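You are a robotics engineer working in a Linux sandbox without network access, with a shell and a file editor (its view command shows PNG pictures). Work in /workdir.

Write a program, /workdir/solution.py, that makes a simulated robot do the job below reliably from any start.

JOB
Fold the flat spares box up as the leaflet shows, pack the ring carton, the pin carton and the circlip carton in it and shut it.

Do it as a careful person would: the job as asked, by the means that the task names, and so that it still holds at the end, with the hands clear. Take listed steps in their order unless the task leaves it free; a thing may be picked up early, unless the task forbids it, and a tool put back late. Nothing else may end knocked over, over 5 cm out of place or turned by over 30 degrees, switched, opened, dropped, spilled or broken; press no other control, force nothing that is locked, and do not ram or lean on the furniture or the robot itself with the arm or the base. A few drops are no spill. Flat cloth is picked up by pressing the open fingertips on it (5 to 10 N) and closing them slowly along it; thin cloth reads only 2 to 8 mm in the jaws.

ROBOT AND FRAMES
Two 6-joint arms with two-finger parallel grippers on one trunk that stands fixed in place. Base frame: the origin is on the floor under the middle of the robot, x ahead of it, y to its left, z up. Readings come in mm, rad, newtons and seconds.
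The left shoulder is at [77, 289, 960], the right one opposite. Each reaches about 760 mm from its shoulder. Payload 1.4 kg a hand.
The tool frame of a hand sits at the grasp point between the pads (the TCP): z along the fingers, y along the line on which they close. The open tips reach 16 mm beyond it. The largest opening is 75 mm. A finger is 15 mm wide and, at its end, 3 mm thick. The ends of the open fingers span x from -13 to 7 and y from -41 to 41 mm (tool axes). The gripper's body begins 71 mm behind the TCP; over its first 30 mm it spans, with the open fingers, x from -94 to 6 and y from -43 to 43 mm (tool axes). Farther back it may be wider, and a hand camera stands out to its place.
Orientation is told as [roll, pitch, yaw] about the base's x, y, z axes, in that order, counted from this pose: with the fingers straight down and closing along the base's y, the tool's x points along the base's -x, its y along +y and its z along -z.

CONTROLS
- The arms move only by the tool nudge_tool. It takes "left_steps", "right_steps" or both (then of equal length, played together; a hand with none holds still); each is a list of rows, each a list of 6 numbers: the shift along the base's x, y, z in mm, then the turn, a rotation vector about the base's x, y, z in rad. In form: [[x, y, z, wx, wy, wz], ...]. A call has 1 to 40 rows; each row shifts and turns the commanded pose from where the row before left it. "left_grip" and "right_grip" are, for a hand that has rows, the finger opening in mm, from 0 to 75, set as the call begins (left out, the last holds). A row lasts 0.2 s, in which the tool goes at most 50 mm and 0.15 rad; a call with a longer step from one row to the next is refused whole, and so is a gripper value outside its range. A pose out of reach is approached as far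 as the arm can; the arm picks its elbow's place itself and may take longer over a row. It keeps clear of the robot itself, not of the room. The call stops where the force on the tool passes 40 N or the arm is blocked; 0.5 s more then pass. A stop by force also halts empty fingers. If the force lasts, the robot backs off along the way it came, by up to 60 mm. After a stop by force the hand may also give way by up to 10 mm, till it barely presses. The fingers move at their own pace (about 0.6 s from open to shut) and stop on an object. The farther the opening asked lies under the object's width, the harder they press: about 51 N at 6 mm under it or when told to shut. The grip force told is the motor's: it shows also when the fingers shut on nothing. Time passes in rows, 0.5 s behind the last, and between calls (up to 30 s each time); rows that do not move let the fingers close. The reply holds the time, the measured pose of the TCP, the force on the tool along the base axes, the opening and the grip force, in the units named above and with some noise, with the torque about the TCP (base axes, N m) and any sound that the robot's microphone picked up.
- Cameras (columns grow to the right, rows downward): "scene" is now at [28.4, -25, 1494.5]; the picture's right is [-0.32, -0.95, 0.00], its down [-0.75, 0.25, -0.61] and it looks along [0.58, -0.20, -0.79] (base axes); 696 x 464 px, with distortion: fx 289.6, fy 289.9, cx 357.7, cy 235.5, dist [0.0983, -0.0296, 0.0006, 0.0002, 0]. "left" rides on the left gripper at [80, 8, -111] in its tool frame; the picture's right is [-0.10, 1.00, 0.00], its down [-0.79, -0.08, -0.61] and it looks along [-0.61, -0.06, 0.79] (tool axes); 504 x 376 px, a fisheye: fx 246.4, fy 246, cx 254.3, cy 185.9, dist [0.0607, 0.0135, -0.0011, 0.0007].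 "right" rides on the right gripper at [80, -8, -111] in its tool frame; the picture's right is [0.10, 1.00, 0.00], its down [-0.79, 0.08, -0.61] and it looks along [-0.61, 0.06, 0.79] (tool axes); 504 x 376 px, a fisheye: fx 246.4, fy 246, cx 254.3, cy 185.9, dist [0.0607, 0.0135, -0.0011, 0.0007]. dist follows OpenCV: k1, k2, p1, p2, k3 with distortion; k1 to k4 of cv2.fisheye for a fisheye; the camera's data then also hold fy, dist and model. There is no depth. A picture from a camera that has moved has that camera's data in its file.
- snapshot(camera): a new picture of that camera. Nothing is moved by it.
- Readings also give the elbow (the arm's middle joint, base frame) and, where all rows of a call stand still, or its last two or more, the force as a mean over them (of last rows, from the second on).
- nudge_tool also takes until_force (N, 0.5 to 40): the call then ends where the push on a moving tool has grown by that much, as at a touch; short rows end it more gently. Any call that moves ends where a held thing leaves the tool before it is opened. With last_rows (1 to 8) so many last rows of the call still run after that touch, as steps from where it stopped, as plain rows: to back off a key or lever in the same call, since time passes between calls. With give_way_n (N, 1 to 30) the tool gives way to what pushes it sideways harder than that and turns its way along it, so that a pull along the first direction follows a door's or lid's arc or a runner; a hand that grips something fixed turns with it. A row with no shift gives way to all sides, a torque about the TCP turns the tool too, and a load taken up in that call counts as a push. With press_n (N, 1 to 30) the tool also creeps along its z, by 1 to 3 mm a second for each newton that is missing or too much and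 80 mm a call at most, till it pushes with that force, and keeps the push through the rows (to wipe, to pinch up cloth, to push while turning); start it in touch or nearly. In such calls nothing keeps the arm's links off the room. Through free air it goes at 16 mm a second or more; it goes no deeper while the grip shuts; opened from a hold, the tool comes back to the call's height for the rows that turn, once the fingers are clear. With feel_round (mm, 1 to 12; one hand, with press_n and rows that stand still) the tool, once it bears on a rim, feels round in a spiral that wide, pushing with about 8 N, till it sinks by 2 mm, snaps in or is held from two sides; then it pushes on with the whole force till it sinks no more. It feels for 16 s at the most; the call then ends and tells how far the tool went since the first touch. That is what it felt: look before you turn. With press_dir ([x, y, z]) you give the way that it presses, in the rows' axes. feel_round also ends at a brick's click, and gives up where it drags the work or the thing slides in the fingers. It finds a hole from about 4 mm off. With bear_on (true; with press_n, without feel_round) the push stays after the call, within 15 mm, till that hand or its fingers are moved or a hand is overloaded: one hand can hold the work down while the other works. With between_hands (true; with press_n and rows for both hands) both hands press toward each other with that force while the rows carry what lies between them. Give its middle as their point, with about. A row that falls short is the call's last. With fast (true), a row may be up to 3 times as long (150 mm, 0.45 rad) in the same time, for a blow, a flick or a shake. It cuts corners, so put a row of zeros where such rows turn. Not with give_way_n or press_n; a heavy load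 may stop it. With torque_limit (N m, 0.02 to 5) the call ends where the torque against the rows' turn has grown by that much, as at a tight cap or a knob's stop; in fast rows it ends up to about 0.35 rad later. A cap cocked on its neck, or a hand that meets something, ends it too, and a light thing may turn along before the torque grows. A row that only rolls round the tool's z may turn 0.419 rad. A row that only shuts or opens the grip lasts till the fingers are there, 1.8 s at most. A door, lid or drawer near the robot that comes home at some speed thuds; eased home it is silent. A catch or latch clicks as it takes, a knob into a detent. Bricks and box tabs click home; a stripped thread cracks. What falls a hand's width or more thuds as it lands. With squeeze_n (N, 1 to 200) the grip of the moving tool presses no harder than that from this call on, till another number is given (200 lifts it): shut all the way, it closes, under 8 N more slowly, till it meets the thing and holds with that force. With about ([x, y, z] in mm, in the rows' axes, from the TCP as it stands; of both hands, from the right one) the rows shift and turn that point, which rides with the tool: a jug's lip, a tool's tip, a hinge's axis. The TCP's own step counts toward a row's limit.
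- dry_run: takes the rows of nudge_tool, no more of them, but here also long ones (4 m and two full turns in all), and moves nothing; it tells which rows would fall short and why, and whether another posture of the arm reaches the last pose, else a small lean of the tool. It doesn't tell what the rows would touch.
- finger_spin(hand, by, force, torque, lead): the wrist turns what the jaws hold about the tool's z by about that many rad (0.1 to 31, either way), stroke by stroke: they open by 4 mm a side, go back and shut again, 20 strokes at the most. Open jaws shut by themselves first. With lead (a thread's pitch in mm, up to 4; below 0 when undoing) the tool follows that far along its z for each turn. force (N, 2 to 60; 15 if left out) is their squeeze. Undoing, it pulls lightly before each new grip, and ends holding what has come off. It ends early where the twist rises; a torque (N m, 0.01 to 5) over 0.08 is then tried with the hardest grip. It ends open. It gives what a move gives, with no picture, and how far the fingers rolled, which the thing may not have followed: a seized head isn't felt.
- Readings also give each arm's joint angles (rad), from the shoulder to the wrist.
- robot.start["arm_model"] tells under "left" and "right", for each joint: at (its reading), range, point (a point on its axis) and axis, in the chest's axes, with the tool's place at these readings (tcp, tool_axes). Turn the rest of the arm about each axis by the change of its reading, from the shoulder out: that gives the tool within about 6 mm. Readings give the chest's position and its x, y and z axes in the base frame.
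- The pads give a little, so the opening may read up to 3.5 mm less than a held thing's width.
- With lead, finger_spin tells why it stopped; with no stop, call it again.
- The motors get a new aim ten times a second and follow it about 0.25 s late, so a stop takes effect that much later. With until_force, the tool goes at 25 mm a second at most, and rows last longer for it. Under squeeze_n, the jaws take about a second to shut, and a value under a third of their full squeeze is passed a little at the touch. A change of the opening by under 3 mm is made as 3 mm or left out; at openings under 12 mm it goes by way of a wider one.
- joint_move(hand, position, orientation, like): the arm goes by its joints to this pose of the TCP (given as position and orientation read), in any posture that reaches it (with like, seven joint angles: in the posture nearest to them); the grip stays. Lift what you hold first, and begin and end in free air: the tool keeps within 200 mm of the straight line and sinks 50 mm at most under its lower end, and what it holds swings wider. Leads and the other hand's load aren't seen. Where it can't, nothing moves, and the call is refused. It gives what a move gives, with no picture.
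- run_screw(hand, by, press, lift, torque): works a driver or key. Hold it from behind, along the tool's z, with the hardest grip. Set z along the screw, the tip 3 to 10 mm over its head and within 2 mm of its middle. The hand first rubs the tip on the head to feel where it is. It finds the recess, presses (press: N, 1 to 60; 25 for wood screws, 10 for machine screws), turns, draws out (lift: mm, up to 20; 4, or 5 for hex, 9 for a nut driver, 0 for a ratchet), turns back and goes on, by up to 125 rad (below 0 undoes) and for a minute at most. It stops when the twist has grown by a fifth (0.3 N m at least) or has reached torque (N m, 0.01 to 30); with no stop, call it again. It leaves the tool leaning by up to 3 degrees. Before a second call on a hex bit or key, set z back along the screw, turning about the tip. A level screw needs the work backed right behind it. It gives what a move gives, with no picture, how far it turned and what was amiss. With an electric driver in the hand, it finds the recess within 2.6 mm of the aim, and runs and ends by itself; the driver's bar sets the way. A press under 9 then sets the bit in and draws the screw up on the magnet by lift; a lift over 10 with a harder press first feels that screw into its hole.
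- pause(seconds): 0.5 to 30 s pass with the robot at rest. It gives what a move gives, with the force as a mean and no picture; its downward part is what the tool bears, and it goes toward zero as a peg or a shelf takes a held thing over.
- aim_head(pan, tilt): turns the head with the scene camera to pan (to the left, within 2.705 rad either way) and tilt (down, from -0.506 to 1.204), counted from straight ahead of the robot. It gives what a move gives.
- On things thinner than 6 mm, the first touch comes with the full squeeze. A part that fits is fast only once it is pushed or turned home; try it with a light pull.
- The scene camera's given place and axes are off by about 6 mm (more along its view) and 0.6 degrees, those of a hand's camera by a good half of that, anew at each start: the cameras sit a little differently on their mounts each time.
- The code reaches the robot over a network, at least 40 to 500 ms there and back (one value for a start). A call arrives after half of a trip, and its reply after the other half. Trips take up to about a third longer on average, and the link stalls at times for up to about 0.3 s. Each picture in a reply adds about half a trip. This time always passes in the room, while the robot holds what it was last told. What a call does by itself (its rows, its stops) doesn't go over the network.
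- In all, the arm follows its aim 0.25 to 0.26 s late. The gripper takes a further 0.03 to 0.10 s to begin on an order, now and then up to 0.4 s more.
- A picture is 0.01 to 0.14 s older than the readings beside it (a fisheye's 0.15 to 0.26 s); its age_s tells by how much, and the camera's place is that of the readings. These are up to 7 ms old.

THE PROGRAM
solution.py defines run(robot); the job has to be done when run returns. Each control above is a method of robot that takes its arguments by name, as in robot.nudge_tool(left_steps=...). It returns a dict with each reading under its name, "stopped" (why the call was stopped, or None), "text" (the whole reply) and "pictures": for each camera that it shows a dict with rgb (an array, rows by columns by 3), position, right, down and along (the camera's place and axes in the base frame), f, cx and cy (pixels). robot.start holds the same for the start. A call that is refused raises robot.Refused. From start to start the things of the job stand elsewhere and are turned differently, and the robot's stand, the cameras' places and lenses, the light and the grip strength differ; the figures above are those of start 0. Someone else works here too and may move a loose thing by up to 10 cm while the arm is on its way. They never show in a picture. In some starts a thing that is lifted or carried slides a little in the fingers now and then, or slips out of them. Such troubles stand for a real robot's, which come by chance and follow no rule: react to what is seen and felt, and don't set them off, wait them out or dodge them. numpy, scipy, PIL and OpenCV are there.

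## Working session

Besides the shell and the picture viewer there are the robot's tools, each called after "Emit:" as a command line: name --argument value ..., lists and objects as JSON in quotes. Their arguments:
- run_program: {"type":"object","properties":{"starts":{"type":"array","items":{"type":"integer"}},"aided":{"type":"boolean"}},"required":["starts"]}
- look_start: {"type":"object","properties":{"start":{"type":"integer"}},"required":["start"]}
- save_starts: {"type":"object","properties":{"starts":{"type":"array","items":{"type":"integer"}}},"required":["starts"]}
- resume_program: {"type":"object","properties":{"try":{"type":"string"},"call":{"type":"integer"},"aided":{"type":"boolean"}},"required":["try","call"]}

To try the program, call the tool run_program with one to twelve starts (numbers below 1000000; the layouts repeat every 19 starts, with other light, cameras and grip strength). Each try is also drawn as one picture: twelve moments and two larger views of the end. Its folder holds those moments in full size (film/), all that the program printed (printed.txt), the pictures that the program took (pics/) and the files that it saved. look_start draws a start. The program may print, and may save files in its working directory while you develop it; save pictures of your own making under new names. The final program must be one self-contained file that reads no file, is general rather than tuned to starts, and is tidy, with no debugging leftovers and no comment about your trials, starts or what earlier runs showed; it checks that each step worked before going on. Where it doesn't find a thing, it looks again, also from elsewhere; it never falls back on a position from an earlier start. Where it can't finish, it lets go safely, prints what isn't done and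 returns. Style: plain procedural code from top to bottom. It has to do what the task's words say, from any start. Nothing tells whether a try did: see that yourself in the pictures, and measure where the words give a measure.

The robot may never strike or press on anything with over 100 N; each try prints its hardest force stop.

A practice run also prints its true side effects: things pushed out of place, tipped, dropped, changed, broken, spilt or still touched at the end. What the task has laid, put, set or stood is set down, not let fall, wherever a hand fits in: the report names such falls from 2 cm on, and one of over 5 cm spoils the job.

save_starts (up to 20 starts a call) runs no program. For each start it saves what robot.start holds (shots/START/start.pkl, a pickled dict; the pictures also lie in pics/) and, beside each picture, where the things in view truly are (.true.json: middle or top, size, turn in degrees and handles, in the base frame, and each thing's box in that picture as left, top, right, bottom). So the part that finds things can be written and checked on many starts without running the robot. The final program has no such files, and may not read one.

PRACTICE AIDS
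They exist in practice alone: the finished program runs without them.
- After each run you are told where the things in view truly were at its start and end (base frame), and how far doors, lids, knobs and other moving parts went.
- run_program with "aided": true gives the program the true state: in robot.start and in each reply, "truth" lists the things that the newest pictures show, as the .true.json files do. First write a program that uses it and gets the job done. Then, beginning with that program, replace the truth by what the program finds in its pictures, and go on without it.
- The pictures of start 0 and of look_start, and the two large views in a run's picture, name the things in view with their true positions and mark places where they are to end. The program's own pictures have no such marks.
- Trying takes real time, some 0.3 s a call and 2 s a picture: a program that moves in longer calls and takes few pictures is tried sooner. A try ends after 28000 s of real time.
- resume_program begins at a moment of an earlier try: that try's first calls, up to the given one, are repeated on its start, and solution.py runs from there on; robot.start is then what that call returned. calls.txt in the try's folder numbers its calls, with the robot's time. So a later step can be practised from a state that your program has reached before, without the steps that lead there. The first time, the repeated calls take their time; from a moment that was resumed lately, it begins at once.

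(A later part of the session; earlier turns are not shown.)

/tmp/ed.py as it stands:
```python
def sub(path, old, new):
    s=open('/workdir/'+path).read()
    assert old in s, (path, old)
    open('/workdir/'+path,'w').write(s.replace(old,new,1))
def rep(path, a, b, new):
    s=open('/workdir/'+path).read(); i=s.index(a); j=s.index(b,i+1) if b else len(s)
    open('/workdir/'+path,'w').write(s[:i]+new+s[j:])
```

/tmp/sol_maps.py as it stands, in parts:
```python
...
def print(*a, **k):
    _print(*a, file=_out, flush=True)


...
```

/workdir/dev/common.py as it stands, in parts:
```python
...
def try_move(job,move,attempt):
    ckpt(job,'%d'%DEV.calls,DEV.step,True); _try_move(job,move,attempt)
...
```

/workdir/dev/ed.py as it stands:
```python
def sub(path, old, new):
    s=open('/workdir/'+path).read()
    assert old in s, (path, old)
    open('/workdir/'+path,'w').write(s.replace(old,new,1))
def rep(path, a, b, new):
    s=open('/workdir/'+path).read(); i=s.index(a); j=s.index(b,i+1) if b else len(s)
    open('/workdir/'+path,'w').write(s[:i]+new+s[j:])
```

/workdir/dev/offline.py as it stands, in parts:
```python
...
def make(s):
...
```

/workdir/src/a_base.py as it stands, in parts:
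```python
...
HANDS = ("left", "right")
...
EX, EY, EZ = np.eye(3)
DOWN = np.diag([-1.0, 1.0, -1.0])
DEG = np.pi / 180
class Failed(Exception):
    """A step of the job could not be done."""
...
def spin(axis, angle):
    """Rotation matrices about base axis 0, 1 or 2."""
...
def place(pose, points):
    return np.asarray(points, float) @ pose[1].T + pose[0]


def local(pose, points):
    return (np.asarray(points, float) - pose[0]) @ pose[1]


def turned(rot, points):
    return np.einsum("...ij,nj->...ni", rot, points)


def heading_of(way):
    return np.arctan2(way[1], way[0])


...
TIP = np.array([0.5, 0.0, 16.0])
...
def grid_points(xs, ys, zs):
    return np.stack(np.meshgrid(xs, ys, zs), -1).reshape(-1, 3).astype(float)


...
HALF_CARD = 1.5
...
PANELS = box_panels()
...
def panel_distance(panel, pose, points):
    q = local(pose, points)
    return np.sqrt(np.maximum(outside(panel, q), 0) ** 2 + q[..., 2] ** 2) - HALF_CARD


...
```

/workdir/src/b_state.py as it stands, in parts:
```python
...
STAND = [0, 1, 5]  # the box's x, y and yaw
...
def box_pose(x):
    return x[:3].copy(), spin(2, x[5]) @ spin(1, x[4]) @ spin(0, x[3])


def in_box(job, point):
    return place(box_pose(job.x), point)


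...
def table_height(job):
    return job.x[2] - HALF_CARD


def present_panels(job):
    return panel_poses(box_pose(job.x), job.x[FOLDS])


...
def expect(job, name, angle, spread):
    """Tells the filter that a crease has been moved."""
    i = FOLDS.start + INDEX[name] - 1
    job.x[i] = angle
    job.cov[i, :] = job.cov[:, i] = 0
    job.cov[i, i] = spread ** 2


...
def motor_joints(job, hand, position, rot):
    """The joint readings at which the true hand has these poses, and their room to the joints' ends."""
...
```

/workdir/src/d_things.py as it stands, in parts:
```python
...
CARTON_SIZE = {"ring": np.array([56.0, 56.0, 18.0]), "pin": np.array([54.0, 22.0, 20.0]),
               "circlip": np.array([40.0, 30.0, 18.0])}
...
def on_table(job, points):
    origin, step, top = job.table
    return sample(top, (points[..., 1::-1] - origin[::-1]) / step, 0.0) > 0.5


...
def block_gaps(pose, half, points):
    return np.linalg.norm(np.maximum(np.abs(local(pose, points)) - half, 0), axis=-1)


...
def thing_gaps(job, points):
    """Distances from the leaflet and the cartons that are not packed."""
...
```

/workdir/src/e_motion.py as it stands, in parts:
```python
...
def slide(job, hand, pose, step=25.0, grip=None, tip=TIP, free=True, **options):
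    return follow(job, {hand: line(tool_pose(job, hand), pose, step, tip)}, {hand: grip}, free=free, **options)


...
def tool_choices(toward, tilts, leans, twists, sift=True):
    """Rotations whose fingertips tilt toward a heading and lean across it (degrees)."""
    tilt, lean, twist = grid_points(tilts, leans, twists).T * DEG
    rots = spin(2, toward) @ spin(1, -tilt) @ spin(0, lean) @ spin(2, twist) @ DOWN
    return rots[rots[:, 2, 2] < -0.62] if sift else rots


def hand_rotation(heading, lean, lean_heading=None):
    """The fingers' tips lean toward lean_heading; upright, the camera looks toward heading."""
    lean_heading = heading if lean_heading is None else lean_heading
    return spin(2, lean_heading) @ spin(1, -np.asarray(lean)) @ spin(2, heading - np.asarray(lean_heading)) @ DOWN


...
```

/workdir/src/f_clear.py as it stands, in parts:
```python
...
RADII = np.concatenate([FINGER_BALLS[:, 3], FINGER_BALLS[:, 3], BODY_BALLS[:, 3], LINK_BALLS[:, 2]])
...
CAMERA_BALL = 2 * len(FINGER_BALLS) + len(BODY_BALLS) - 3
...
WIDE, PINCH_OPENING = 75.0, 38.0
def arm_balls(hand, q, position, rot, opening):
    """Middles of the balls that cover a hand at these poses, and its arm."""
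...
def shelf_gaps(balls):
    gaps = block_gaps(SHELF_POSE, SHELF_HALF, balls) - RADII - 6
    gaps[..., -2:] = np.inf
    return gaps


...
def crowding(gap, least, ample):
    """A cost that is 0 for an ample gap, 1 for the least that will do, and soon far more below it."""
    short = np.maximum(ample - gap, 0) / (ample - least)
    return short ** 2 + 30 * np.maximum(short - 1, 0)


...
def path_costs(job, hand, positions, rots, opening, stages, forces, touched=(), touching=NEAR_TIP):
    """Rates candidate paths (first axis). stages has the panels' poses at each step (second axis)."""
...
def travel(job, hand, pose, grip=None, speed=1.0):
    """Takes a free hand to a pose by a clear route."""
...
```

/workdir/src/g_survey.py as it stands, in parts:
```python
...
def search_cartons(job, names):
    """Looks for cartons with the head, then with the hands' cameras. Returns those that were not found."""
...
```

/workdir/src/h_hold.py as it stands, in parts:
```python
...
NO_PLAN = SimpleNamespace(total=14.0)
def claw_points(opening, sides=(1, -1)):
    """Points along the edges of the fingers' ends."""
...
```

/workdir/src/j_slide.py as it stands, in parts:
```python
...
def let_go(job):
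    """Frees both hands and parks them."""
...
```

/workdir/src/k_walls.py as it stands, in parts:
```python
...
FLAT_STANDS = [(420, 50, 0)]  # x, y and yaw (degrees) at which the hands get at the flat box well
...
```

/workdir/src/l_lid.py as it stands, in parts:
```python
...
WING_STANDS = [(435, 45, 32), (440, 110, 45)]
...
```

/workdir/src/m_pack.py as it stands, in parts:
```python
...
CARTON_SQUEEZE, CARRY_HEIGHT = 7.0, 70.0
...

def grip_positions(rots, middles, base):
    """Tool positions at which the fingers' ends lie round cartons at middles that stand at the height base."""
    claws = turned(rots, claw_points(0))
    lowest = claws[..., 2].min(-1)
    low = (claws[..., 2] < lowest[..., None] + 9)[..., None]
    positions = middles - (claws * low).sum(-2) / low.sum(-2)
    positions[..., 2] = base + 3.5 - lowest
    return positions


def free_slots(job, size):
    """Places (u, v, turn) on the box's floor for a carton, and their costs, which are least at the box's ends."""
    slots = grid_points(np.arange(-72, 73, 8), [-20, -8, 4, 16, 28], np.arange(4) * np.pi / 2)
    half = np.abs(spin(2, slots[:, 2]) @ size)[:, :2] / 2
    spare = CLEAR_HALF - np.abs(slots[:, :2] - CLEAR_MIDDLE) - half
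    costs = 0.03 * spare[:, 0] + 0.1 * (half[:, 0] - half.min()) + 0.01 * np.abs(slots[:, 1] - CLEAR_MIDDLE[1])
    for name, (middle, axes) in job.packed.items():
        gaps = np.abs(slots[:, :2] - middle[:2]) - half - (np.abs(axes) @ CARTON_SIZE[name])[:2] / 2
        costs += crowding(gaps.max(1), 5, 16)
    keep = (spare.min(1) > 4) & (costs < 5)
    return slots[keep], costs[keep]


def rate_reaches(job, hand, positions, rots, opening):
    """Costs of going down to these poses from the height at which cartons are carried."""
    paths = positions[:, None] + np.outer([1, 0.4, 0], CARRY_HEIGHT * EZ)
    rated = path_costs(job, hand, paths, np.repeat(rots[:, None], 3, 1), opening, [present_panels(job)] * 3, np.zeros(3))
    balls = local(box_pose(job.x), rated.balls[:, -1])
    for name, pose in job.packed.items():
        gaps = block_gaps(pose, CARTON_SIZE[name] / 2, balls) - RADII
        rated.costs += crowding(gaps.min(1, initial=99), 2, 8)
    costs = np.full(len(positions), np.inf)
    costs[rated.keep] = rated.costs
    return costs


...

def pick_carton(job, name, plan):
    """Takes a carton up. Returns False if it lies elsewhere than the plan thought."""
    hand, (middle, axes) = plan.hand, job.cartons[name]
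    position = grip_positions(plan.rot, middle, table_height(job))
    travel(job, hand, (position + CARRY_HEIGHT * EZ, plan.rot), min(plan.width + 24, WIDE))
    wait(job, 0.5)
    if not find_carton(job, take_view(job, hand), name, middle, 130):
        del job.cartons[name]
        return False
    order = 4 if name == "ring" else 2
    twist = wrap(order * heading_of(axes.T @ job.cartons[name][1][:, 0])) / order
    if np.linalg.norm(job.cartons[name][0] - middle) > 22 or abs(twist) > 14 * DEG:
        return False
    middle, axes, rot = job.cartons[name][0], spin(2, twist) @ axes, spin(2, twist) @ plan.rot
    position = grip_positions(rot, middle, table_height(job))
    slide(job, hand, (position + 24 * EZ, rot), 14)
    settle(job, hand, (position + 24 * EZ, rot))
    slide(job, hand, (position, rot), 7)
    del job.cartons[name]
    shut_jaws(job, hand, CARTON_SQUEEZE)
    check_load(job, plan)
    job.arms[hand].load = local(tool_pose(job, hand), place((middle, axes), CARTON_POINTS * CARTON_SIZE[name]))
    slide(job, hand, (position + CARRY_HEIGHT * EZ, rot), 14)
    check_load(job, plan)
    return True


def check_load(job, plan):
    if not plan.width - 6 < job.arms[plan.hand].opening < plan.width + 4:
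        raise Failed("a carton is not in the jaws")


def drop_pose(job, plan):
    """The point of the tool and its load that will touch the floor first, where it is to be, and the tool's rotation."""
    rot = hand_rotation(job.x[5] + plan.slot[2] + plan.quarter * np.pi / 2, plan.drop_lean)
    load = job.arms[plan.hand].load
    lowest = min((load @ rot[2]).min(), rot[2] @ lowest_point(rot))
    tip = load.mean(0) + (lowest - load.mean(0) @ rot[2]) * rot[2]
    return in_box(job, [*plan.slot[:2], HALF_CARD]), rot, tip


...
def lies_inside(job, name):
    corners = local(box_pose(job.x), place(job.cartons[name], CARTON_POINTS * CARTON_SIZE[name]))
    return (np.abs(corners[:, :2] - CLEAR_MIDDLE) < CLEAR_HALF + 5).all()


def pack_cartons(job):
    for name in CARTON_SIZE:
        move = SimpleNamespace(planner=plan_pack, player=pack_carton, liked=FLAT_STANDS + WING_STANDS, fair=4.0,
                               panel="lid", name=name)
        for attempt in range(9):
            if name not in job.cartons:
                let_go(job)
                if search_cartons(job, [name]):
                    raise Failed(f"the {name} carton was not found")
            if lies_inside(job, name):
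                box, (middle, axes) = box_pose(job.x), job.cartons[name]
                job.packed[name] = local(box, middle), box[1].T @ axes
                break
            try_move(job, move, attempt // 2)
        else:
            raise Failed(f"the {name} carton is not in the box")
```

```bash
cd /workdir && ./build.py all && cat > /tmp/pk.py <<'E'
exec(open('/workdir/dev/offline.py').read())
for s,name in ((8,'pin'),(8,'ring'),(10,'pin'),(14,'pin'),(14,'ring'),(16,'circlip'),(9,'pin'),(6,'ring')):
    job=make(s); size,(middle,axes)=CARTON_SIZE[name],job.cartons[name]
    print(s,name,middle,heading_of(axes[:,0])/DEG)
    for hand in HANDS:
      for quarter in range(4):
        width=size[1-quarter%2]
        G=grid_points(np.arange(-49,50,7),[-24,-16,-8,0,8,16,24],[0])[:,:2]*DEG
        rots=spin(2,heading_of(axes[:,0])+quarter*np.pi/2)@spin(1,-G[:,0])@spin(0,G[:,1])@DOWN
        c=rate_reaches(job,hand,grip_positions(rots,middle,table_height(job)),rots,min(width+24,WIDE))
        if np.isfinite(c).any():
            print('   ',hand,quarter,width,' '.join('%+d:%s'%(a,('%.1f@%d'%(c[m].min(),G[m][c[m].argmin(),0]/DEG) if np.isfinite(c[m].min()) else '-')) for a in (-24,-16,-8,0,8,16,24) for m in [np.abs(G[:,1]/DEG-a)<1]))
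E
python3 /tmp/pk.py
```

```text
8 pin [206. -80. 750.] -97.0
    left 0 22.0 -24:1.2@14 -16:9.1@42 -8:- +0:- +8:- +16:- +24:-
    left 1 54.0 -24:- -16:- -8:1.9@-35 +0:- +8:- +16:- +24:-
    right 1 54.0 -24:- -16:- -8:1.5@-35 +0:1.2@-35 +8:1.9@-35 +16:- +24:-
    right 2 22.0 -24:- -16:- -8:- +0:- +8:- +16:3.1@-21 +24:1.2@7
8 ring [ 224. -187.  749.] -103.0
    left 0 56.0 -24:0.9@35 -16:1.3@42 -8:- +0:- +8:- +16:- +24:-
    right 0 56.0 -24:7.0@0 -16:- -8:- +0:- +8:- +16:- +24:-
    right 1 56.0 -24:- -16:1.3@-28 -8:0.7@-28 +0:0.1@-35 +8:1.0@-35 +16:- +24:-
    right 2 56.0 -24:- -16:- -8:- +0:- +8:4.4@-28 +16:0.9@-7 +24:0.9@21
10 pin [199. -94. 750.] -164.0
    left 2 22.0 -24:- -16:- -8:- +0:10.1@-35 +8:2.4@-35 +16:- +24:-
    right 2 22.0 -24:- -16:- -8:- +0:10.1@-35 +8:1.9@-35 +16:- +24:-
14 pin [ 200. -173.  750.] 138.0
    right 2 22.0 -24:6.0@-28 -16:4.9@-28 -8:13.7@-28 +0:- +8:- +16:- +24:-
14 ring [ 238. -277.  749.] -94.0
    left 0 56.0 -24:- -16:0.5@42 -8:0.7@42 +0:- +8:- +16:- +24:-
    right 0 56.0 -24:0.6@7 -16:0.3@7 -8:1.1@14 +0:- +8:- +16:- +24:-
    right 1 56.0 -24:- -16:0.9@-28 -8:0.3@-28 +0:0.1@-28 +8:0.4@-28 +16:1.1@-28 +24:-
    right 2 56.0 -24:- -16:- -8:- +0:6.8@-28 +8:0.6@-14 +16:0.3@0 +24:0.4@21
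16 circlip [235. -62. 749.] 9.0
    left 0 30.0 -24:- -16:1.1@-28 -8:0.3@-28 +0:0.1@-28 +8:2.0@-28 +16:- +24:-
    left 2 30.0 -24:- -16:- -8:11.5@28 +0:3.8@28 +8:2.8@28 +16:1.4@35 +24:1.4@42
    left 3 40.0 -24:0.1@7 -16:0.1@0 -8:0.3@0 +0:1.8@-7 +8:- +16:- +24:-
    right 0 30.0 -24:- -16:1.9@-28 -8:0.5@-28 +0:0.1@-28 +8:0.0@-28 +16:0.4@-28 +24:-
    right 1 40.0 -24:- -16:- -8:- +0:6.8@42 +8:0.4@35 +16:0.1@28 +24:0.1@0
    right 3 40.0 -24:0.7@-14 -16:0.5@-21 -8:0.6@-28 +0:1.8@-35 +8:- +16:- +24:-
9 pin [669. -77. 750.] 164.0
    right 2 22.0 -24:- -16:- -8:- +0:- +8:0.4@42 +16:0.3@42 +24:0.4@35
    right 3 54.0 -24:0.4@35 -16:0.4@42 -8:- +0:- +8:- +16:- +24:-
6 ring [ 625. -138.  749.] -59.00000000000001
    right 0 56.0 -24:- -16:- -8:- +0:- +8:- +16:0.3@21 +24:0.4@21
    right 1 56.0 -24:0.5@28 -16:0.4@28 -8:0.2@35 +0:0.1@35 +8:0.2@35 +16:0.5@35 +24:0.7@42
    right 2 56.0 -24:0.5@21 -16:0.3@0 -8:2.2@-35 +0:- +8:- +16:- +24:-
```

```bash
cd /workdir && cat > /tmp/pk.py <<'E'
exec(open('/workdir/dev/offline.py').read())
G=grid_points([0,-12,12,-24,24],[0,-8,8,-16,16],np.arange(-49,50,7))*DEG
for s,name in ((8,'pin'),(10,'pin'),(14,'pin')):
    job=make(s); size,(middle,axes)=CARTON_SIZE[name],job.cartons[name]
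    print(s,name,middle,heading_of(axes[:,0])/DEG)
    for hand in HANDS:
      for quarter in range(4):
        width=size[1-quarter%2]
        rots=spin(2,heading_of(axes[:,0])+quarter*np.pi/2+G[:,0])@spin(1,-G[:,2])@spin(0,G[:,1])@DOWN
        c=rate_reaches(job,hand,grip_positions(rots,middle,table_height(job)),rots,min(width+24,WIDE))
        t=c+(G[:,0]/20/DEG)**2+(G[:,1]/16/DEG)**2+G[:,2]**2
        if np.isfinite(c).any():
            print('   ',hand,quarter,width,' '.join('%.1f/%.1f@%s'%(c[k],t[k],(G[k]/DEG).round().astype(int)) for k in np.argsort(t)[:4]))
E
python3 /tmp/pk.py; sed -n '/^CARTON_SIZE/,$p' src/d_things.py
```

```text
8 pin [206. -80. 750.] -97.0
    left 0 22.0 6.8/8.1@[ 12 -16  -7] 7.9/9.3@[ 12 -16   0] 7.4/9.3@[-12 -16  42] 7.7/10.2@[ 24 -16   0]
    left 1 54.0 1.6/2.3@[ 12   0 -35] 1.9/2.5@[  0  -8 -35] 1.8/2.8@[ 12  -8 -35] 1.2/3.0@[ 24   0 -35]
    left 3 54.0 6.0/8.2@[24 -8 42] inf/inf@[12 16 49] inf/inf@[-24  16 -49] inf/inf@[-24  16 -42]
    right 0 22.0 7.5/8.9@[ 12 -16 -21] 9.7/12.2@[ 24 -16  -7] 11.0/12.6@[ 12 -16 -28] 10.7/13.1@[ 24 -16   0]
    right 1 54.0 1.2/1.6@[  0   0 -35] 1.2/2.0@[ 12   0 -35] 1.4/2.2@[-12   0 -35] 1.5/2.2@[  0  -8 -35]
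    right 2 22.0 2.3/3.6@[-12  16  -7] 2.4/3.9@[-12  16 -14] 3.1/4.3@[  0  16 -21] 3.3/4.3@[  0  16 -14]
10 pin [199. -94. 750.] -164.0
    left 0 22.0 19.4/21.3@[ 12 -16  42] inf/inf@[12 16 49] inf/inf@[-24  16 -49] inf/inf@[-24  16 -42]
    left 2 22.0 2.4/3.1@[  0   8 -35] 6.2/7.1@[ 12   8 -35] 5.9/8.6@[ 24  16 -28] 8.3/10.4@[-24  -8 -35]
    right 2 22.0 1.9/2.5@[  0   8 -35] 6.2/7.2@[ 12   8 -35] 5.9/8.6@[ 24  16 -28] 7.8/9.8@[-24  -8 -35]
14 pin [ 200. -173.  750.] 138.0
    right 2 22.0 4.9/6.1@[  0 -16 -28] 7.6/8.6@[ 12  -8 -35] 13.7/14.2@[  0  -8 -28] 14.1/15.6@[-12 -16 -21]
CARTON_SIZE = {"ring": np.array([56.0, 56.0, 18.0]), "pin": np.array([54.0, 22.0, 20.0]),
               "circlip": np.array([40.0, 30.0, 18.0])}
CARTON_COLOUR = {"ring": (2, 0, 0.35), "pin": (0, 1, 0.45), "circlip": (1, 0, 0.22)}  # channel, over channel, by
LEAFLET_HALF, LEAFLET_HEIGHT, LEAFLET_LEAN = 210.0, 265.0, 28 * DEG
CARTON_POINTS = grid_points([-0.5, 0, 0.5], [-0.5, 0, 0.5], [-0.5, 0.5])


def table_map(job, view, middle, reach, step, height):
    """A picture laid on the level plane at height, as logarithms of its colours. Rows run along x."""
    offsets = step * np.arange(-int(reach / step), int(reach / step) + 1)
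    x, y = np.meshgrid(middle[0] + offsets, middle[1] + offsets, indexing="ij")
    points = np.stack([x, y, np.full(x.shape, height)], -1)
    camera = view_camera(job, view)
    pixels = project(view.picture, camera, points)
    seen = (sample(view.mask, pixels, 1.0) < 0.5) & (unit(local(camera, points))[..., 2] > 0.3)
    colours = np.log(sample(cv2.GaussianBlur(view.picture["rgb"].astype(np.float32), (0, 0), 0.7), pixels, 0.0) + 6)
    near = seen & (np.hypot(x - middle[0], y - middle[1]) < 330) & (np.ptp(colours, axis=-1) < 0.33)
    colours = colours - (np.median(colours[near], 0) if near.any() else 0)
    return SimpleNamespace(points=points, step=step, seen=seen, colours=colours, eye=camera[0], height=height)


def soft(values, width):
    return np.clip(values / width, -1, 1)


def card_likeness(chart):
    warmth, light = chart.colours[..., 0] - chart.colours[..., 2], chart.colours.mean(-1)
    return np.minimum(soft(warmth - 0.25, 0.1), soft(light + 0.75, 0.1))


def shadow_of(chart, points):
    """Where the chart shows points that lie above or below its plane."""
    return (chart.eye + (points - chart.eye) * (chart.eye[2] - chart.height) / (chart.eye[2] - points[..., 2:]))[..., :2]


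def match_shape(chart, likeness, shapes, near, reach, yaws, ring):
    """Searches a chart for a thing within reach of the point near. Returns how well it matches, and x, y and yaw.

    shapes are its convex parts as points round its middle; a ring that wide round them should look unlike it.
    """
    half = int((max(np.abs(shadow_of(chart, near + part @ spin(2, yaw).T) - near[:2]).max()
                    for part in shapes for yaw in yaws) + ring) / chart.step) + 2
    image = cv2.copyMakeBorder((likeness * chart.seen).astype(np.float32), *[half] * 4, cv2.BORDER_CONSTANT, value=0)
    allowed = (np.linalg.norm(chart.points[..., :2] - near[:2], axis=-1) <= reach).astype(np.uint8)
    disc = cv2.getStructuringElement(cv2.MORPH_ELLIPSE, (2 * round(ring / chart.step) + 1,) * 2)
    best = (-1.0, 0.0, 0.0, 0.0)
    for yaw in yaws:
        shape = np.zeros((2 * half + 1,) * 2, np.uint8)
        for part in shapes:
            corners = (shadow_of(chart, near + part @ spin(2, yaw).T) - near[:2]) / chart.step + half
            cv2.fillConvexPoly(shape, cv2.convexHull((corners[:, ::-1] * 16).round().astype(np.int32)), 1, shift=4)
        around = cv2.dilate(shape, disc) - shape
        pattern = (shape / shape.sum() - around / around.sum()).astype(np.float32) / 2
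        _, score, _, (j, i) = cv2.minMaxLoc(cv2.matchTemplate(image, pattern, cv2.TM_CCORR), allowed)
        best = max(best, (score, *chart.points[i, j, :2], yaw))
    return best


def find_box(job, view, near, reach, yaws):
    """Searches a view for the box as it is thought to be folded."""
    chart = table_map(job, view, near, reach + 330, 5.0, job.x[2])
    poses = panel_poses((np.zeros(3), np.eye(3)), job.x[FOLDS])
    shapes = [place(pose, np.pad(panel.corners, ((0, 0), (0, 1)))) for panel, pose in zip(PANELS, poses)]
    return match_shape(chart, card_likeness(chart), shapes, np.array([*near[:2], job.x[2]]), reach, yaws, 25)


def find_leaflet(job, view):
    """Notes the pose of the leaflet's foot, whose x points away from the box, if the view shows it."""
    chart = table_map(job, view, job.x, 720, 6.0, table_height(job))
    white = soft(chart.colours.min(-1) - 0.22, 0.08)
    patches = chart.points[cv2.blur(white * chart.seen, (17, 17)) > 0.5]
    if len(patches) == 0:
        return False
    foot = patches[np.linalg.norm(patches - job.x[:3], axis=1).argmin()]
    yaw = heading_of(foot)
    for height, reach, span, step in ((200, 260, 48, 4), (200, 100, 15, 3), (40, 40, 6, 1)):
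        sheet = np.array([[z * np.tan(LEAFLET_LEAN), y, z] for y in (-LEAFLET_HALF, LEAFLET_HALF) for z in (0, height)])
        yaws = yaw + np.arange(-span, span + 1, step) * DEG
        score, x, y, yaw = match_shape(chart, white, [sheet], foot, reach, yaws, 10 + height / 7)
        foot = np.array([x, y, table_height(job)])
    if score > 0.3:
        job.leaflet = foot, spin(2, yaw)
    return score > 0.3


def find_table(job, view):
    """Notes where the table's top is seen, or is covered by the blank."""
    chart = table_map(job, view, job.x, 620, 5.0, table_height(job))
    plain = chart.seen & (np.ptp(chart.colours, axis=-1) < 0.13) & (np.abs(chart.colours.mean(-1)) < 0.45)
    beyond = np.min([outside(panel, local(box_pose(job.x), chart.points)) for panel in PANELS], 0)
    depth = cv2.distanceTransform((beyond < 1).astype(np.uint8), cv2.DIST_L2, 3) * chart.step
    top = cv2.morphologyEx((plain | (depth > 30)).astype(np.uint8), cv2.MORPH_CLOSE, np.ones((21, 21), np.uint8))
    job.table = chart.points[0, 0, :2], chart.step, top.astype(np.float32)


def on_table(job, points):
    origin, step, top = job.table
    return sample(top, (points[..., 1::-1] - origin[::-1]) / step, 0.0) > 0.5


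def carton_likeness(chart, name):
    channel, other, margin = CARTON_COLOUR[name]
    colours = chart.colours
    return np.minimum(soft(colours[..., channel] - colours[..., other] - margin, 0.1),
                      soft(colours[..., channel] - colours[..., 3 - channel - other] - 0.08, 0.08))


def find_carton(job, view, name, near, reach):
    """Searches a view for a carton within reach of a point. Notes its pose, and tells whether it was seen."""
    size = CARTON_SIZE[name]
    top = table_height(job) + size[2]
    chart = table_map(job, view, near, reach + 60, 2.0, top - 4)
    coloured = cv2.blur(((carton_likeness(chart, name) > 0) & chart.seen).astype(np.float32), (21, 21)) * 42 ** 2
    coloured *= np.linalg.norm(chart.points[..., :2] - near[:2], axis=-1) < reach
    coloured *= (local(job.leaflet, chart.points)[..., 0] < 150) & (leaflet_gaps(job, chart.points) > 0)
    if coloured.max() < 160:
        return False
    middle = chart.points.reshape(-1, 3)[coloured.argmax()]
    chart = table_map(job, view, middle, 110, 1.0, top)
    label = soft(chart.colours.min(-1) - 0.2, 0.08)
    likeness = np.maximum(carton_likeness(chart, name), label)
    score, x, y, yaw = match_shape(chart, likeness, [CARTON_POINTS * size - [0, 0, size[2] / 2]], chart.points[110, 110], 32,
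                                   np.arange(0, 180, 3) * DEG, 6)
    if score > 0.3:
        job.cartons[name] = np.array([x, y, top - size[2] / 2]), spin(2, yaw)
    return score > 0.3


def block_gaps(pose, half, points):
    return np.linalg.norm(np.maximum(np.abs(local(pose, points)) - half, 0), axis=-1)


def leaflet_gaps(job, points):
    """Distances from the leaning leaflet, and from the wall that may stand behind it."""
    x, y, z = np.moveaxis(local(job.leaflet, points), -1, 0)
    beyond = np.maximum([z * np.sin(LEAFLET_LEAN) - x * np.cos(LEAFLET_LEAN), np.abs(y) - LEAFLET_HALF, z - LEAFLET_HEIGHT], 0)
    return np.minimum(np.linalg.norm(beyond, axis=0), 225 - x)


def thing_gaps(job, points):
    """Distances from the leaflet and the cartons that are not packed."""
    gaps = leaflet_gaps(job, points) - 4
    for name, pose in job.cartons.items():
        if name not in job.packed:
            gaps = np.minimum(gaps, block_gaps(pose, CARTON_SIZE[name] / 2, points))
    return gaps
```

```bash
cd /workdir && cat > /tmp/pk.py <<'E'
exec(open('/workdir/dev/offline.py').read())
job=make(14); name='pin'; size,(middle,axes)=CARTON_SIZE[name],job.cartons[name]
hand='right'
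for tw,sd,ln in ((0,0,-28),(0,0,-35),(0,-8,-28),(0,-8,-35),(0,-16,-28),(0,-16,-35),(0,-24,-28),(12,-8,-35),(24,-8,-35),(36,0,-35)):
    rots=(spin(2,heading_of(axes[:,0])+np.pi+tw*DEG)@spin(1,-ln*DEG)@spin(0,sd*DEG)@DOWN)[None]
    pos=grip_positions(rots,middle,740)
    for up in (0,28,70):
        p=pos+up*EZ; q,room=motor_joints(job,hand,p,rots); b=arm_balls(hand,q,p,rots,46); g=shelf_gaps(b)[0]
        own=(np.linalg.norm(b[0,-6:]-b[0,CAMERA_BALL],axis=-1)-RADII[-6:]).min()-32
        if up!=28: print(tw,sd,ln,up,'q',q[0].round(2).tolist(),'room %.2f'%room[0],'shelf %.0f ball %d of %d (cam %d)'%(g.min(),g.argmin(),len(g),CAMERA_BALL),'own %.0f'%own)
job.cartons={}
rots=np.concatenate([tool_choices(0,np.arange(-49,50,7),np.arange(-49,50,7),np.arange(0,360,15))])
for y in (-280,-230,-175,-120,-60,0):
    out=''
    for x in (150,165,180,195):
        best=99
        for hand in HANDS:
            r=path_costs(job,hand,(np.array([x,y,744.])-rots@TIP)[:,None],rots[:,None],0,[],np.zeros(3))
            if len(r.keep): best=min(best,r.costs.min())
        out+=' %5.1f'%best
    print(y,out)
E
python3 /tmp/pk.py
```

```text
0 0 -28 0 q [0.2, 0.53, 2.43, 0.48, 0.39, -0.88] room 0.62 shelf -4 ball 57 of 71 (cam 57) own 106
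0 0 -28 70 q [0.2, 0.26, 2.39, 0.79, 0.39, -0.88] room 0.66 shelf 3 ball 22 of 71 (cam 57) own 88
0 0 -35 0 q [0.16, 0.64, 2.36, 0.56, 0.46, -0.79] room 0.69 shelf 5 ball 57 of 71 (cam 57) own 95
0 0 -35 70 q [0.16, 0.37, 2.35, 0.84, 0.46, -0.79] room 0.70 shelf 1 ball 22 of 71 (cam 57) own 77
0 -8 -28 0 q [0.26, 0.6, 2.32, 0.63, 0.32, -0.9] room 0.74 shelf 3 ball 57 of 71 (cam 57) own 103
0 -8 -28 70 q [0.26, 0.35, 2.28, 0.91, 0.32, -0.9] room 0.63 shelf 3 ball 22 of 71 (cam 57) own 87
0 -8 -35 0 q [0.22, 0.69, 2.25, 0.69, 0.39, -0.81] room 0.80 shelf 13 ball 57 of 71 (cam 57) own 92
0 -8 -35 70 q [0.22, 0.45, 2.24, 0.95, 0.39, -0.81] room 0.58 shelf 1 ball 22 of 71 (cam 57) own 76
0 -16 -28 0 q [0.32, 0.68, 2.2, 0.77, 0.26, -0.92] room 0.77 shelf 10 ball 57 of 71 (cam 57) own 101
0 -16 -28 70 q [0.32, 0.45, 2.17, 1.02, 0.26, -0.92] room 0.52 shelf 4 ball 22 of 71 (cam 57) own 85
0 -16 -35 0 q [0.28, 0.76, 2.14, 0.83, 0.33, -0.83] room 0.71 shelf 20 ball 57 of 71 (cam 57) own 89
0 -16 -35 70 q [0.28, 0.53, 2.14, 1.06, 0.33, -0.83] room 0.47 shelf 2 ball 22 of 71 (cam 57) own 75
0 -24 -28 0 q [0.37, 0.77, 2.07, 0.9, 0.2, -0.94] room 0.63 shelf 16 ball 57 of 71 (cam 57) own 97
0 -24 -28 70 q [0.37, 0.55, 2.07, 1.13, 0.2, -0.94] room 0.40 shelf 6 ball 22 of 71 (cam 57) own 83
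12 -8 -35 0 q [0.3, 0.74, 2.15, 0.79, 0.33, -0.69] room 0.75 shelf 11 ball 57 of 71 (cam 57) own 89
12 -8 -35 70 q [0.3, 0.51, 2.15, 1.03, 0.33, -0.69] room 0.51 shelf 4 ball 22 of 71 (cam 57) own 72
24 -8 -35 0 q [0.38, 0.78, 2.07, 0.87, 0.26, -0.58] room 0.67 shelf 8 ball 57 of 71 (cam 57) own 86
24 -8 -35 70 q [0.38, 0.56, 2.06, 1.1, 0.26, -0.58] room 0.44 shelf 8 ball 22 of 71 (cam 57) own 69
36 0 -35 0 q [0.4, 0.77, 2.07, 0.85, 0.28, -0.42] room 0.69 shelf 5 ball 57 of 71 (cam 57) own 85
36 0 -35 70 q [0.4, 0.55, 2.07, 1.08, 0.28, -0.42] room 0.46 shelf 12 ball 22 of 71 (cam 57) own 60
-280    1.0   0.0   0.0   0.0
-230    1.0   0.0   0.0   0.0
-175    1.0   0.0   0.0   0.0
-120    1.0   0.0   0.0   0.0
-60    1.0   0.0   0.0   0.0
0    1.0   0.0   0.0   0.0
```

```bash
cd /workdir && cat > /tmp/e.py <<'E'
exec(open('/workdir/dev/ed.py').read())
rep('src/m_pack.py','def rate_reaches','def pick_carton','''def over_carton(positions, rots):
    """Where the hand waits before it takes a carton: a little above it, and from there back along the fingers."""
    return positions + 24 * EZ + rots[..., 2] * (CARRY_HEIGHT - 24) / rots[..., 2:, 2]


def rate_reaches(job, hand, starts, positions, rots, opening):
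    """Costs of going down from starts to these poses."""
    paths = np.stack([starts, positions + 24 * EZ, positions], 1)
    rated = path_costs(job, hand, paths, np.repeat(rots[:, None], 3, 1), opening, [present_panels(job)] * 3, np.zeros(3))
    balls = local(box_pose(job.x), rated.balls[:, -1])
    for name, pose in job.packed.items():
        gaps = block_gaps(pose, CARTON_SIZE[name] / 2, balls) - RADII
        rated.costs += crowding(gaps.min(1, initial=99), 2, 8)
    costs = np.full(len(positions), np.inf)
    costs[rated.keep] = rated.costs
    return costs


def plan_pack(job, move):
    size, (middle, axes) = CARTON_SIZE[move.name], job.cartons[move.name]
    slots, slot_costs = free_slots(job, size)
    leans = np.arange(-49, 50, 7) * DEG
    slot, drop_lean = np.divmod(np.arange(len(slots) * len(leans)), len(leans))
    best = NO_PLAN
    for hand in HANDS if len(slots) else ():
        for quarter in range(4):
            width = size[1 - quarter % 2]
            picks = hand_rotation(np.full(len(leans), heading_of(axes[:, 0]) + quarter * np.pi / 2), leans)
            grips = grip_positions(picks, middle, table_height(job))
            pick_costs = rate_reaches(job, hand, over_carton(grips, picks), grips, picks, min(width + 24, WIDE))
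            if pick_costs.min() >= best.total:
                continue
            drops = hand_rotation(job.x[5] + slots[slot, 2] + quarter * np.pi / 2, leans[drop_lean])
            grips = grip_positions(drops, in_box(job, slots[slot] * [1, 1, 0]), job.x[2] + HALF_CARD)
            drop_costs = rate_reaches(job, hand, grips + CARRY_HEIGHT * EZ, grips, drops, width + 9)
            costs = ((pick_costs + leans ** 2)[:, None] + drop_costs + slot_costs[slot]
                     + ((leans[:, None] - leans[drop_lean]) / (12 * DEG)) ** 2)
            i, k = np.unravel_index(costs.argmin(), costs.shape)
            if costs[i, k] < best.total:
                best = SimpleNamespace(hand=hand, total=costs[i, k], width=width, rot=picks[i], lean=leans[i],
                                       quarter=quarter, slot=slots[slot[k]], drop_lean=leans[drop_lean[k]])
    return best


''')
sub('src/m_pack.py','travel(job, hand, (position + CARRY_HEIGHT * EZ, plan.rot)','travel(job, hand, (over_carton(position, plan.rot), plan.rot)')
sub('src/m_pack.py','    slide(job, hand, (position + CARRY_HEIGHT * EZ, rot), 14)\n','    slide(job, hand, (position + 24 * EZ, rot), 10)\n    slide(job, hand, (over_carton(position, rot), rot), 14)\n')
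E
python3 /tmp/e.py; ./build.py all; cat > /tmp/pk.py <<'E'
exec(open('/workdir/dev/offline.py').read())
import time
F={'side-':88.5,'side+':88.5,'front ear-':90,'front ear+':90,'back ear-':90,'back ear+':90,'front':90,'rim':78,'inner':101,'back':20,'lid':13,'flap':57,'wing-':89,'wing+':89}
for s in (8,10,14,9,16,6):
  for stand in ((435,45,32),(440,110,45),(420,50,0)):
    job=make(s); job.locked=True
    for k,a in F.items(): expect(job,k,a*DEG,1*DEG)
    job.x[STAND]=stand[0],stand[1],stand[2]*DEG
    out='%d %s'%(s,stand); t=time.time()
    for name in CARTON_SIZE:
        p=plan_pack(job,SimpleNamespace(name=name))
        if p is NO_PLAN: out+=' | %s none'%name; continue
        out+=' | %s %s %.1f w%d %d>%d @%d,%d'%(name,p.hand[0],p.total,p.width,p.lean/DEG,p.drop_lean/DEG,*p.slot[:2])
        job.packed[name]=(np.array([*p.slot[:2],11]),spin(2,p.slot[2]))
    print(out,'%.0fs'%(time.time()-t))
E
python3 /tmp/pk.py
```

```text
8 (435, 45, 32) | ring r 5.4 w56 -28>-7 @-40,-8 | pin none | circlip r 0.6 w40 28>28 @64,4 1s
8 (440, 110, 45) | ring r 6.4 w56 -28>-7 @-40,16 | pin none | circlip l 0.6 w40 28>28 @64,4 1s
8 (420, 50, 0) | ring r 6.0 w56 -28>-7 @-48,-8 | pin none | circlip r 0.4 w40 21>21 @64,-8 2s
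10 (435, 45, 32) | ring r 0.3 w56 7>7 @-48,4 | pin l 13.6 w22 -35>-28 @48,4 | circlip r 4.1 w40 14>14 @0,4 1s
10 (440, 110, 45) | ring r 0.4 w56 14>14 @-48,4 | pin l 13.3 w22 -35>-28 @48,4 | circlip l 4.1 w40 28>28 @0,4 1s
10 (420, 50, 0) | ring r 0.3 w56 7>7 @-48,4 | pin none | circlip r 0.4 w40 21>21 @64,-8 2s
14 (435, 45, 32) | ring r 4.5 w56 -28>-7 @-40,-8 | pin none | circlip r 0.7 w40 28>28 @64,4 1s
14 (440, 110, 45) | ring r 5.4 w56 -28>-7 @-40,16 | pin none | circlip r 2.1 w40 28>28 @24,4 1s
14 (420, 50, 0) | ring r 5.1 w56 -28>-7 @-48,-8 | pin none | circlip r 0.4 w40 21>21 @64,-8 1s
9 (435, 45, 32) | ring r 0.3 w56 7>7 @-48,4 | pin none | circlip r 0.6 w40 28>28 @64,4 2s
9 (440, 110, 45) | ring r 0.4 w56 14>14 @-48,4 | pin none | circlip l 0.6 w40 -14>-14 @64,4 2s
9 (420, 50, 0) | ring r 0.3 w56 7>7 @-48,4 | pin none | circlip r 0.4 w40 21>21 @64,-8 2s
16 (435, 45, 32) | ring r 0.3 w56 7>7 @-48,4 | pin l 0.9 w22 21>21 @56,-8 | circlip l 3.7 w40 -7>-7 @8,4 1s
16 (440, 110, 45) | ring r 0.4 w56 14>14 @-48,4 | pin l 0.6 w54 -28>-28 @64,4 | circlip l 3.3 w40 -7>-7 @24,4 2s
16 (420, 50, 0) | ring r 0.3 w56 7>7 @-48,4 | pin r 0.7 w54 21>21 @56,4 | circlip l 3.8 w40 -7>0 @16,4 2s
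6 (435, 45, 32) | ring r 0.5 w56 28>28 @-48,4 | pin r 0.8 w54 28>28 @64,4 | circlip r 1.5 w40 21>21 @24,4 1s
6 (440, 110, 45) | ring r 0.5 w56 28>28 @-48,4 | pin r 2.1 w54 28>28 @16,4 | circlip l 0.3 w40 21>21 @64,4 1s
6 (420, 50, 0) | ring r 0.5 w56 28>28 @-48,4 | pin r 0.7 w54 21>21 @56,4 | circlip r 1.7 w40 14>14 @16,4 1s
```

```bash
cd /workdir && cat > /tmp/e.py <<'E'
exec(open('/workdir/dev/ed.py').read())
sub('src/m_pack.py','''def free_slots(job, size):
    """Places (u, v, turn) on the box's floor for a carton, and their costs, which are least at the box's ends."""
''','''def floor_slots(job, name):
    """Places (u, v, turn) on the box's floor for a carton, and their costs, which are least at the box's ends."""
    size = CARTON_SIZE[name]
''')
sub('src/m_pack.py','''    for name, (middle, axes) in job.packed.items():
        gaps = np.abs(slots[:, :2] - middle[:2]) - half - (np.abs(axes) @ CARTON_SIZE[name])[:2] / 2
''','''    for other, (middle, axes) in job.packed.items():
        gaps = np.abs(slots[:, :2] - middle[:2]) - half - (np.abs(axes) @ CARTON_SIZE[other])[:2] / 2
''')
sub('src/m_pack.py','''    return slots[keep], costs[keep]
''','''    return slots[keep], costs[keep] - costs[keep].min(initial=5)


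def table_slots(job, name):
    """Free places (u, v, turn) on the table from which a carton is easy to take, and their costs."""
    spots = grid_points(np.arange(290, 500, 25), np.arange(-330, 200, 25), [job.x[2]])
    others = SimpleNamespace(**{**vars(job), "packed": [name, *job.packed]})
    card = [panel_distance(panel, pose, spots + up * EZ) for panel, pose in zip(PANELS, present_panels(job)) for up in (0, 40)]
    costs = (crowding(np.min(card + [thing_gaps(others, spots)], 0), 60, 95) + 9 * ~on_table(job, spots)
             + ((spots[:, 0] - 380) / 150) ** 2 + np.linalg.norm(spots - job.cartons[name][0], axis=1) / 400)
    best = np.argsort(costs)[:12]
    slots = np.array([[u, v, turn_] for u, v, _ in local(box_pose(job.x), spots[best]) for turn_ in np.arange(0, 360, 20) * DEG])
    return slots, np.repeat(costs[best], 18)
''')
sub('src/m_pack.py','free_slots(job, size)','move.slots(job, move.name)')
rep('src/m_pack.py','def pack_cartons',None,'''def pack_move(job, name):
    """A carton that lies too near or too far to be packed in one go is first put down at a better place."""
    move = SimpleNamespace(planner=plan_pack, player=pack_carton, liked=FLAT_STANDS + WING_STANDS, fair=3.0,
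                           panel="lid", name=name, slots=floor_slots)
    if not 280 < job.cartons[name][0][0] < 520 and plan_pack(job, move).total > move.fair:
        move.slots, move.fair = table_slots, np.inf
    return move


def pack_cartons(job):
    for name in CARTON_SIZE:
        for attempt in range(9):
            if name not in job.cartons:
                let_go(job)
                if search_cartons(job, [name]):
                    raise Failed(f"the {name} carton was not found")
            if lies_inside(job, name):
                box, (middle, axes) = box_pose(job.x), job.cartons[name]
                job.packed[name] = local(box, middle), box[1].T @ axes
                break
            try_move(job, pack_move(job, name), attempt // 2)
        else:
            raise Failed(f"the {name} carton is not in the box")


''')
E
python3 /tmp/e.py; ./build.py all; cat > /tmp/pk.py <<'E'
exec(open('/workdir/dev/offline.py').read())
import time
F={'side-':88.5,'side+':88.5,'front ear-':90,'front ear+':90,'back ear-':90,'back ear+':90,'front':90,'rim':78,'inner':101,'back':20,'lid':13,'flap':57,'wing-':89,'wing+':89}
for s in (8,10,14,9,16,6):
  for stand in ((435,45,32),(440,110,45)):
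    job=make(s); job.locked=True
    for k,a in F.items(): expect(job,k,a*DEG,1*DEG)
    job.x[STAND]=stand[0],stand[1],stand[2]*DEG
    out='%d %s'%(s,stand); t=time.time()
    for name in CARTON_SIZE:
      for _ in range(3):
        m=pack_move(job,name); p=plan_pack(job,m)
        if p is NO_PLAN: out+=' | %s none'%name; break
        out+=' | %s %s %.1f w%d %d>%d @%d,%d'%(name,p.hand[0],p.total,p.width,p.lean/DEG,p.drop_lean/DEG,*p.slot[:2])
        if m.slots is floor_slots:
            job.packed[name]=(np.array([*p.slot[:2],11]),spin(2,p.slot[2])); break
        job.cartons[name]=in_box(job,[*p.slot[:2],9]),spin(2,job.x[5]+p.slot[2]); out+=' T%s'%job.cartons[name][0][:2].round()
    print(out,'%.0fs'%(time.time()-t))
E
python3 /tmp/pk.py
```

```text
8 (435, 45, 32) | ring r 0.9 w56 -35>-35 @-252,-225 T[ 340. -280.] | ring r 0.1 w56 7>7 @-48,4 | pin r 2.4 w54 -35>-35 @-202,-50 T[ 290. -105.] | pin l 0.2 w54 21>21 @64,4 | circlip r 0.1 w40 21>21 @24,4 3s
8 (440, 110, 45) | ring r 0.9 w56 -35>-35 @-346,-205 T[ 340. -280.] | ring r 0.1 w56 14>14 @-48,4 | pin r 2.0 w54 -35>-35 @-205,-63 T[340. -80.] | pin l 0.2 w54 21>21 @64,4 | circlip l 0.6 w40 28>21 @24,4 3s
10 (435, 45, 32) | ring r 0.1 w56 7>7 @-48,4 | pin r 11.3 w22 -35>-35 @-205,-196 T[ 365. -230.] | pin r 0.7 w54 21>21 @48,4 | circlip r 0.2 w40 14>14 @8,4 3s
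10 (440, 110, 45) | ring r 0.1 w56 14>14 @-48,4 | pin r 11.2 w22 -35>-35 @-205,-28 T[315. -55.] | pin l 0.3 w22 0>0 @56,4 | circlip l 0.4 w40 21>21 @16,4 3s
14 (435, 45, 32) | ring r 0.8 w56 -28>-28 @-157,-166 T[ 390. -180.] | ring r 0.1 w56 7>7 @-48,4 | pin r 6.9 w22 -35>-35 @-186,-119 T[ 340. -155.] | pin l 0.4 w22 14>14 @56,4 | circlip r 0.1 w40 21>21 @16,4 4s
14 (440, 110, 45) | ring r 0.8 w56 -28>-28 @-240,-134 T[ 365. -155.] | ring r 0.1 w56 14>14 @-48,4 | pin r 6.9 w22 -35>-35 @-258,-116 T[ 340. -155.] | pin l 0.3 w54 -21>-21 @64,4 | circlip r 0.7 w40 28>28 @16,4 3s
9 (435, 45, 32) | ring r 0.1 w56 7>7 @-48,4 | pin none | circlip r 0.5 w40 28>28 @64,4 2s
9 (440, 110, 45) | ring r 0.1 w56 14>14 @-48,4 | pin none | circlip l 0.5 w40 -14>-14 @64,4 2s
16 (435, 45, 32) | ring r 0.1 w56 7>7 @-48,4 | pin l 0.6 w22 21>21 @56,-8 | circlip l 2.1 w40 -7>-7 @8,4 2s
16 (440, 110, 45) | ring r 0.1 w56 14>14 @-48,4 | pin l 0.4 w54 -28>-28 @64,4 | circlip l 1.9 w40 -7>-7 @24,4 3s
6 (435, 45, 32) | ring r 0.3 w56 28>28 @-48,4 | pin r 0.5 w54 28>28 @64,4 | circlip r 0.1 w40 21>21 @24,4 1s
6 (440, 110, 45) | ring r 0.3 w56 28>28 @-48,4 | pin r 1.9 w54 28>28 @16,4 | circlip l 0.1 w40 21>21 @64,4 1s
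```

```bash
cd /workdir && cat > /tmp/e.py <<'E'
exec(open('/workdir/dev/ed.py').read())
rep('src/m_pack.py','def grip_positions','def floor_slots','''def carton_grips(twist, lean, tilt):
    """Tool rotations in a carton's frame. The fingers lean along its held faces and tilt across them."""
    return spin(2, twist) @ spin(1, -lean) @ spin(0, tilt) @ DOWN


def grip_positions(rots, middles, base, opening):
    """Tool positions at which the fingers' ends lie round cartons at middles that stand at the height base."""
    claws = turned(rots, claw_points(0))
    lowest = claws[..., 2].min(-1)
    low = (claws[..., 2] < lowest[..., None] + 9)[..., None]
    positions = middles - (claws * low).sum(-2) / low.sum(-2)
    positions[..., 2] = base + 3.5 - lowest + np.abs(rots[..., 2, 1]) * opening / 2
    return positions


''')
rep('src/m_pack.py','def plan_pack','def pick_carton','''def plan_pack(job, move):
    size, (middle, axes) = CARTON_SIZE[move.name], job.cartons[move.name]
    slots, slot_costs = move.slots(job, move.name)
    leans = np.arange(-49, 50, 7) * DEG
    twists, tilts, _ = grid_points([0, -12, 12], [0, -8, 8, -15, 15], [0]).T * DEG
    slot, drop_lean = np.divmod(np.arange(len(slots) * len(leans)), len(leans))
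    best = NO_PLAN
    for hand in HANDS if len(slots) else ():
        for quarter in range(4):
            width = size[1 - quarter % 2]
            opening = min(width + 24, WIDE)
            grips = carton_grips(twists[:, None] + quarter * np.pi / 2, leans, tilts[:, None])
            picks = axes @ grips.reshape(-1, 3, 3)
            ends = grip_positions(picks, middle, table_height(job), opening)
            pick_costs = (rate_reaches(job, hand, over_carton(ends, picks), ends, picks, opening).reshape(-1, len(leans))
                          + leans ** 2 + ((twists / (12 * DEG)) ** 2 + (tilts * (width + 16) / 7) ** 2)[:, None])
            askew = pick_costs.min(1).argmin()
            if pick_costs.min() >= best.total:
                continue
            turns = spin(2, slots[slot, 2]) @ grips[askew, drop_lean]
            drops = box_pose(job.x)[1] @ turns
            ends = grip_positions(drops, in_box(job, slots[slot] * [1, 1, 0]), job.x[2] + HALF_CARD, width + 9)
            costs = (rate_reaches(job, hand, ends + CARRY_HEIGHT * EZ, ends, drops, width + 9) + slot_costs[slot]
                     + pick_costs[askew, :, None] + ((leans[:, None] - leans[drop_lean]) / (12 * DEG)) ** 2)
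            i, k = np.unravel_index(costs.argmin(), costs.shape)
            if costs[i, k] < best.total:
                best = SimpleNamespace(hand=hand, total=costs[i, k], width=width, opening=opening,
                                       rot=axes @ grips[askew, i], slot=slots[slot[k]], drop_rot=turns[k])
    return best


''')
sub('src/m_pack.py','position = grip_positions(plan.rot, middle, table_height(job))','position = grip_positions(plan.rot, middle, table_height(job), plan.opening)')
sub('src/m_pack.py','plan.rot), min(plan.width + 24, WIDE))','plan.rot), plan.opening)')
sub('src/m_pack.py','position = grip_positions(rot, middle, table_height(job))','position = grip_positions(rot, middle, table_height(job), plan.opening)')
sub('src/m_pack.py','rot = hand_rotation(job.x[5] + plan.slot[2] + plan.quarter * np.pi / 2, plan.drop_lean)','rot = box_pose(job.x)[1] @ plan.drop_rot')
sub('src/m_pack.py','< plan.width + 4:','< plan.width + 7:')
E
python3 /tmp/e.py; ./build.py all; sed -i "s/'| %s %s %.1f w%d %d>%d @%d,%d'/XX/; s/p.lean\/DEG,p.drop_lean\/DEG/np.arcsin(p.rot[2,0])\/DEG,np.arcsin(p.rot[2,1])\/DEG/; s/for stand in ((435,45,32),(440,110,45))/for stand in ((435,45,32),)/" /tmp/pk.py; python3 /tmp/pk.py
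```

```text
8 (435, 45, 32) | ring r 0.9 w56 35>0 @-252,-225 T[ 340. -280.] | ring r 0.1 w56 -7>0 @-48,4 | pin r 2.4 w54 35>0 @-202,-50 T[ 290. -105.] | pin l 0.2 w54 -21>0 @64,4 | circlip r 0.1 w40 -21>0 @24,4 7s
10 (435, 45, 32) | ring r 0.1 w56 -7>0 @-48,4 | pin r 3.0 w22 35>6 @-205,-196 T[ 365. -230.] | pin r 0.7 w54 -21>0 @48,4 | circlip r 0.2 w40 -14>0 @8,4 5s
14 (435, 45, 32) | ring r 0.8 w56 28>0 @-157,-166 T[ 390. -180.] | ring r 0.1 w56 -7>0 @-48,4 | pin r 1.7 w22 35>-6 @-186,-119 T[ 340. -155.] | pin l 0.4 w22 -14>0 @56,4 | circlip r 0.1 w40 -21>0 @16,4 6s
9 (435, 45, 32) | ring r 0.1 w56 -7>0 @-48,4 | pin r 2.0 w22 -42>5 @-175,-243 T[ 415. -255.] | pin r 0.5 w54 -28>0 @64,4 | circlip r 0.1 w40 -21>0 @24,4 4s
16 (435, 45, 32) | ring r 0.1 w56 -7>0 @-48,4 | pin l 0.6 w22 -21>0 @56,-8 | circlip l 1.5 w40 0>-8 @16,4 3s
6 (435, 45, 32) | ring r 0.3 w56 -28>0 @-48,4 | pin r 0.5 w54 -28>0 @64,4 | circlip r 0.1 w40 -21>0 @24,4 3s
```

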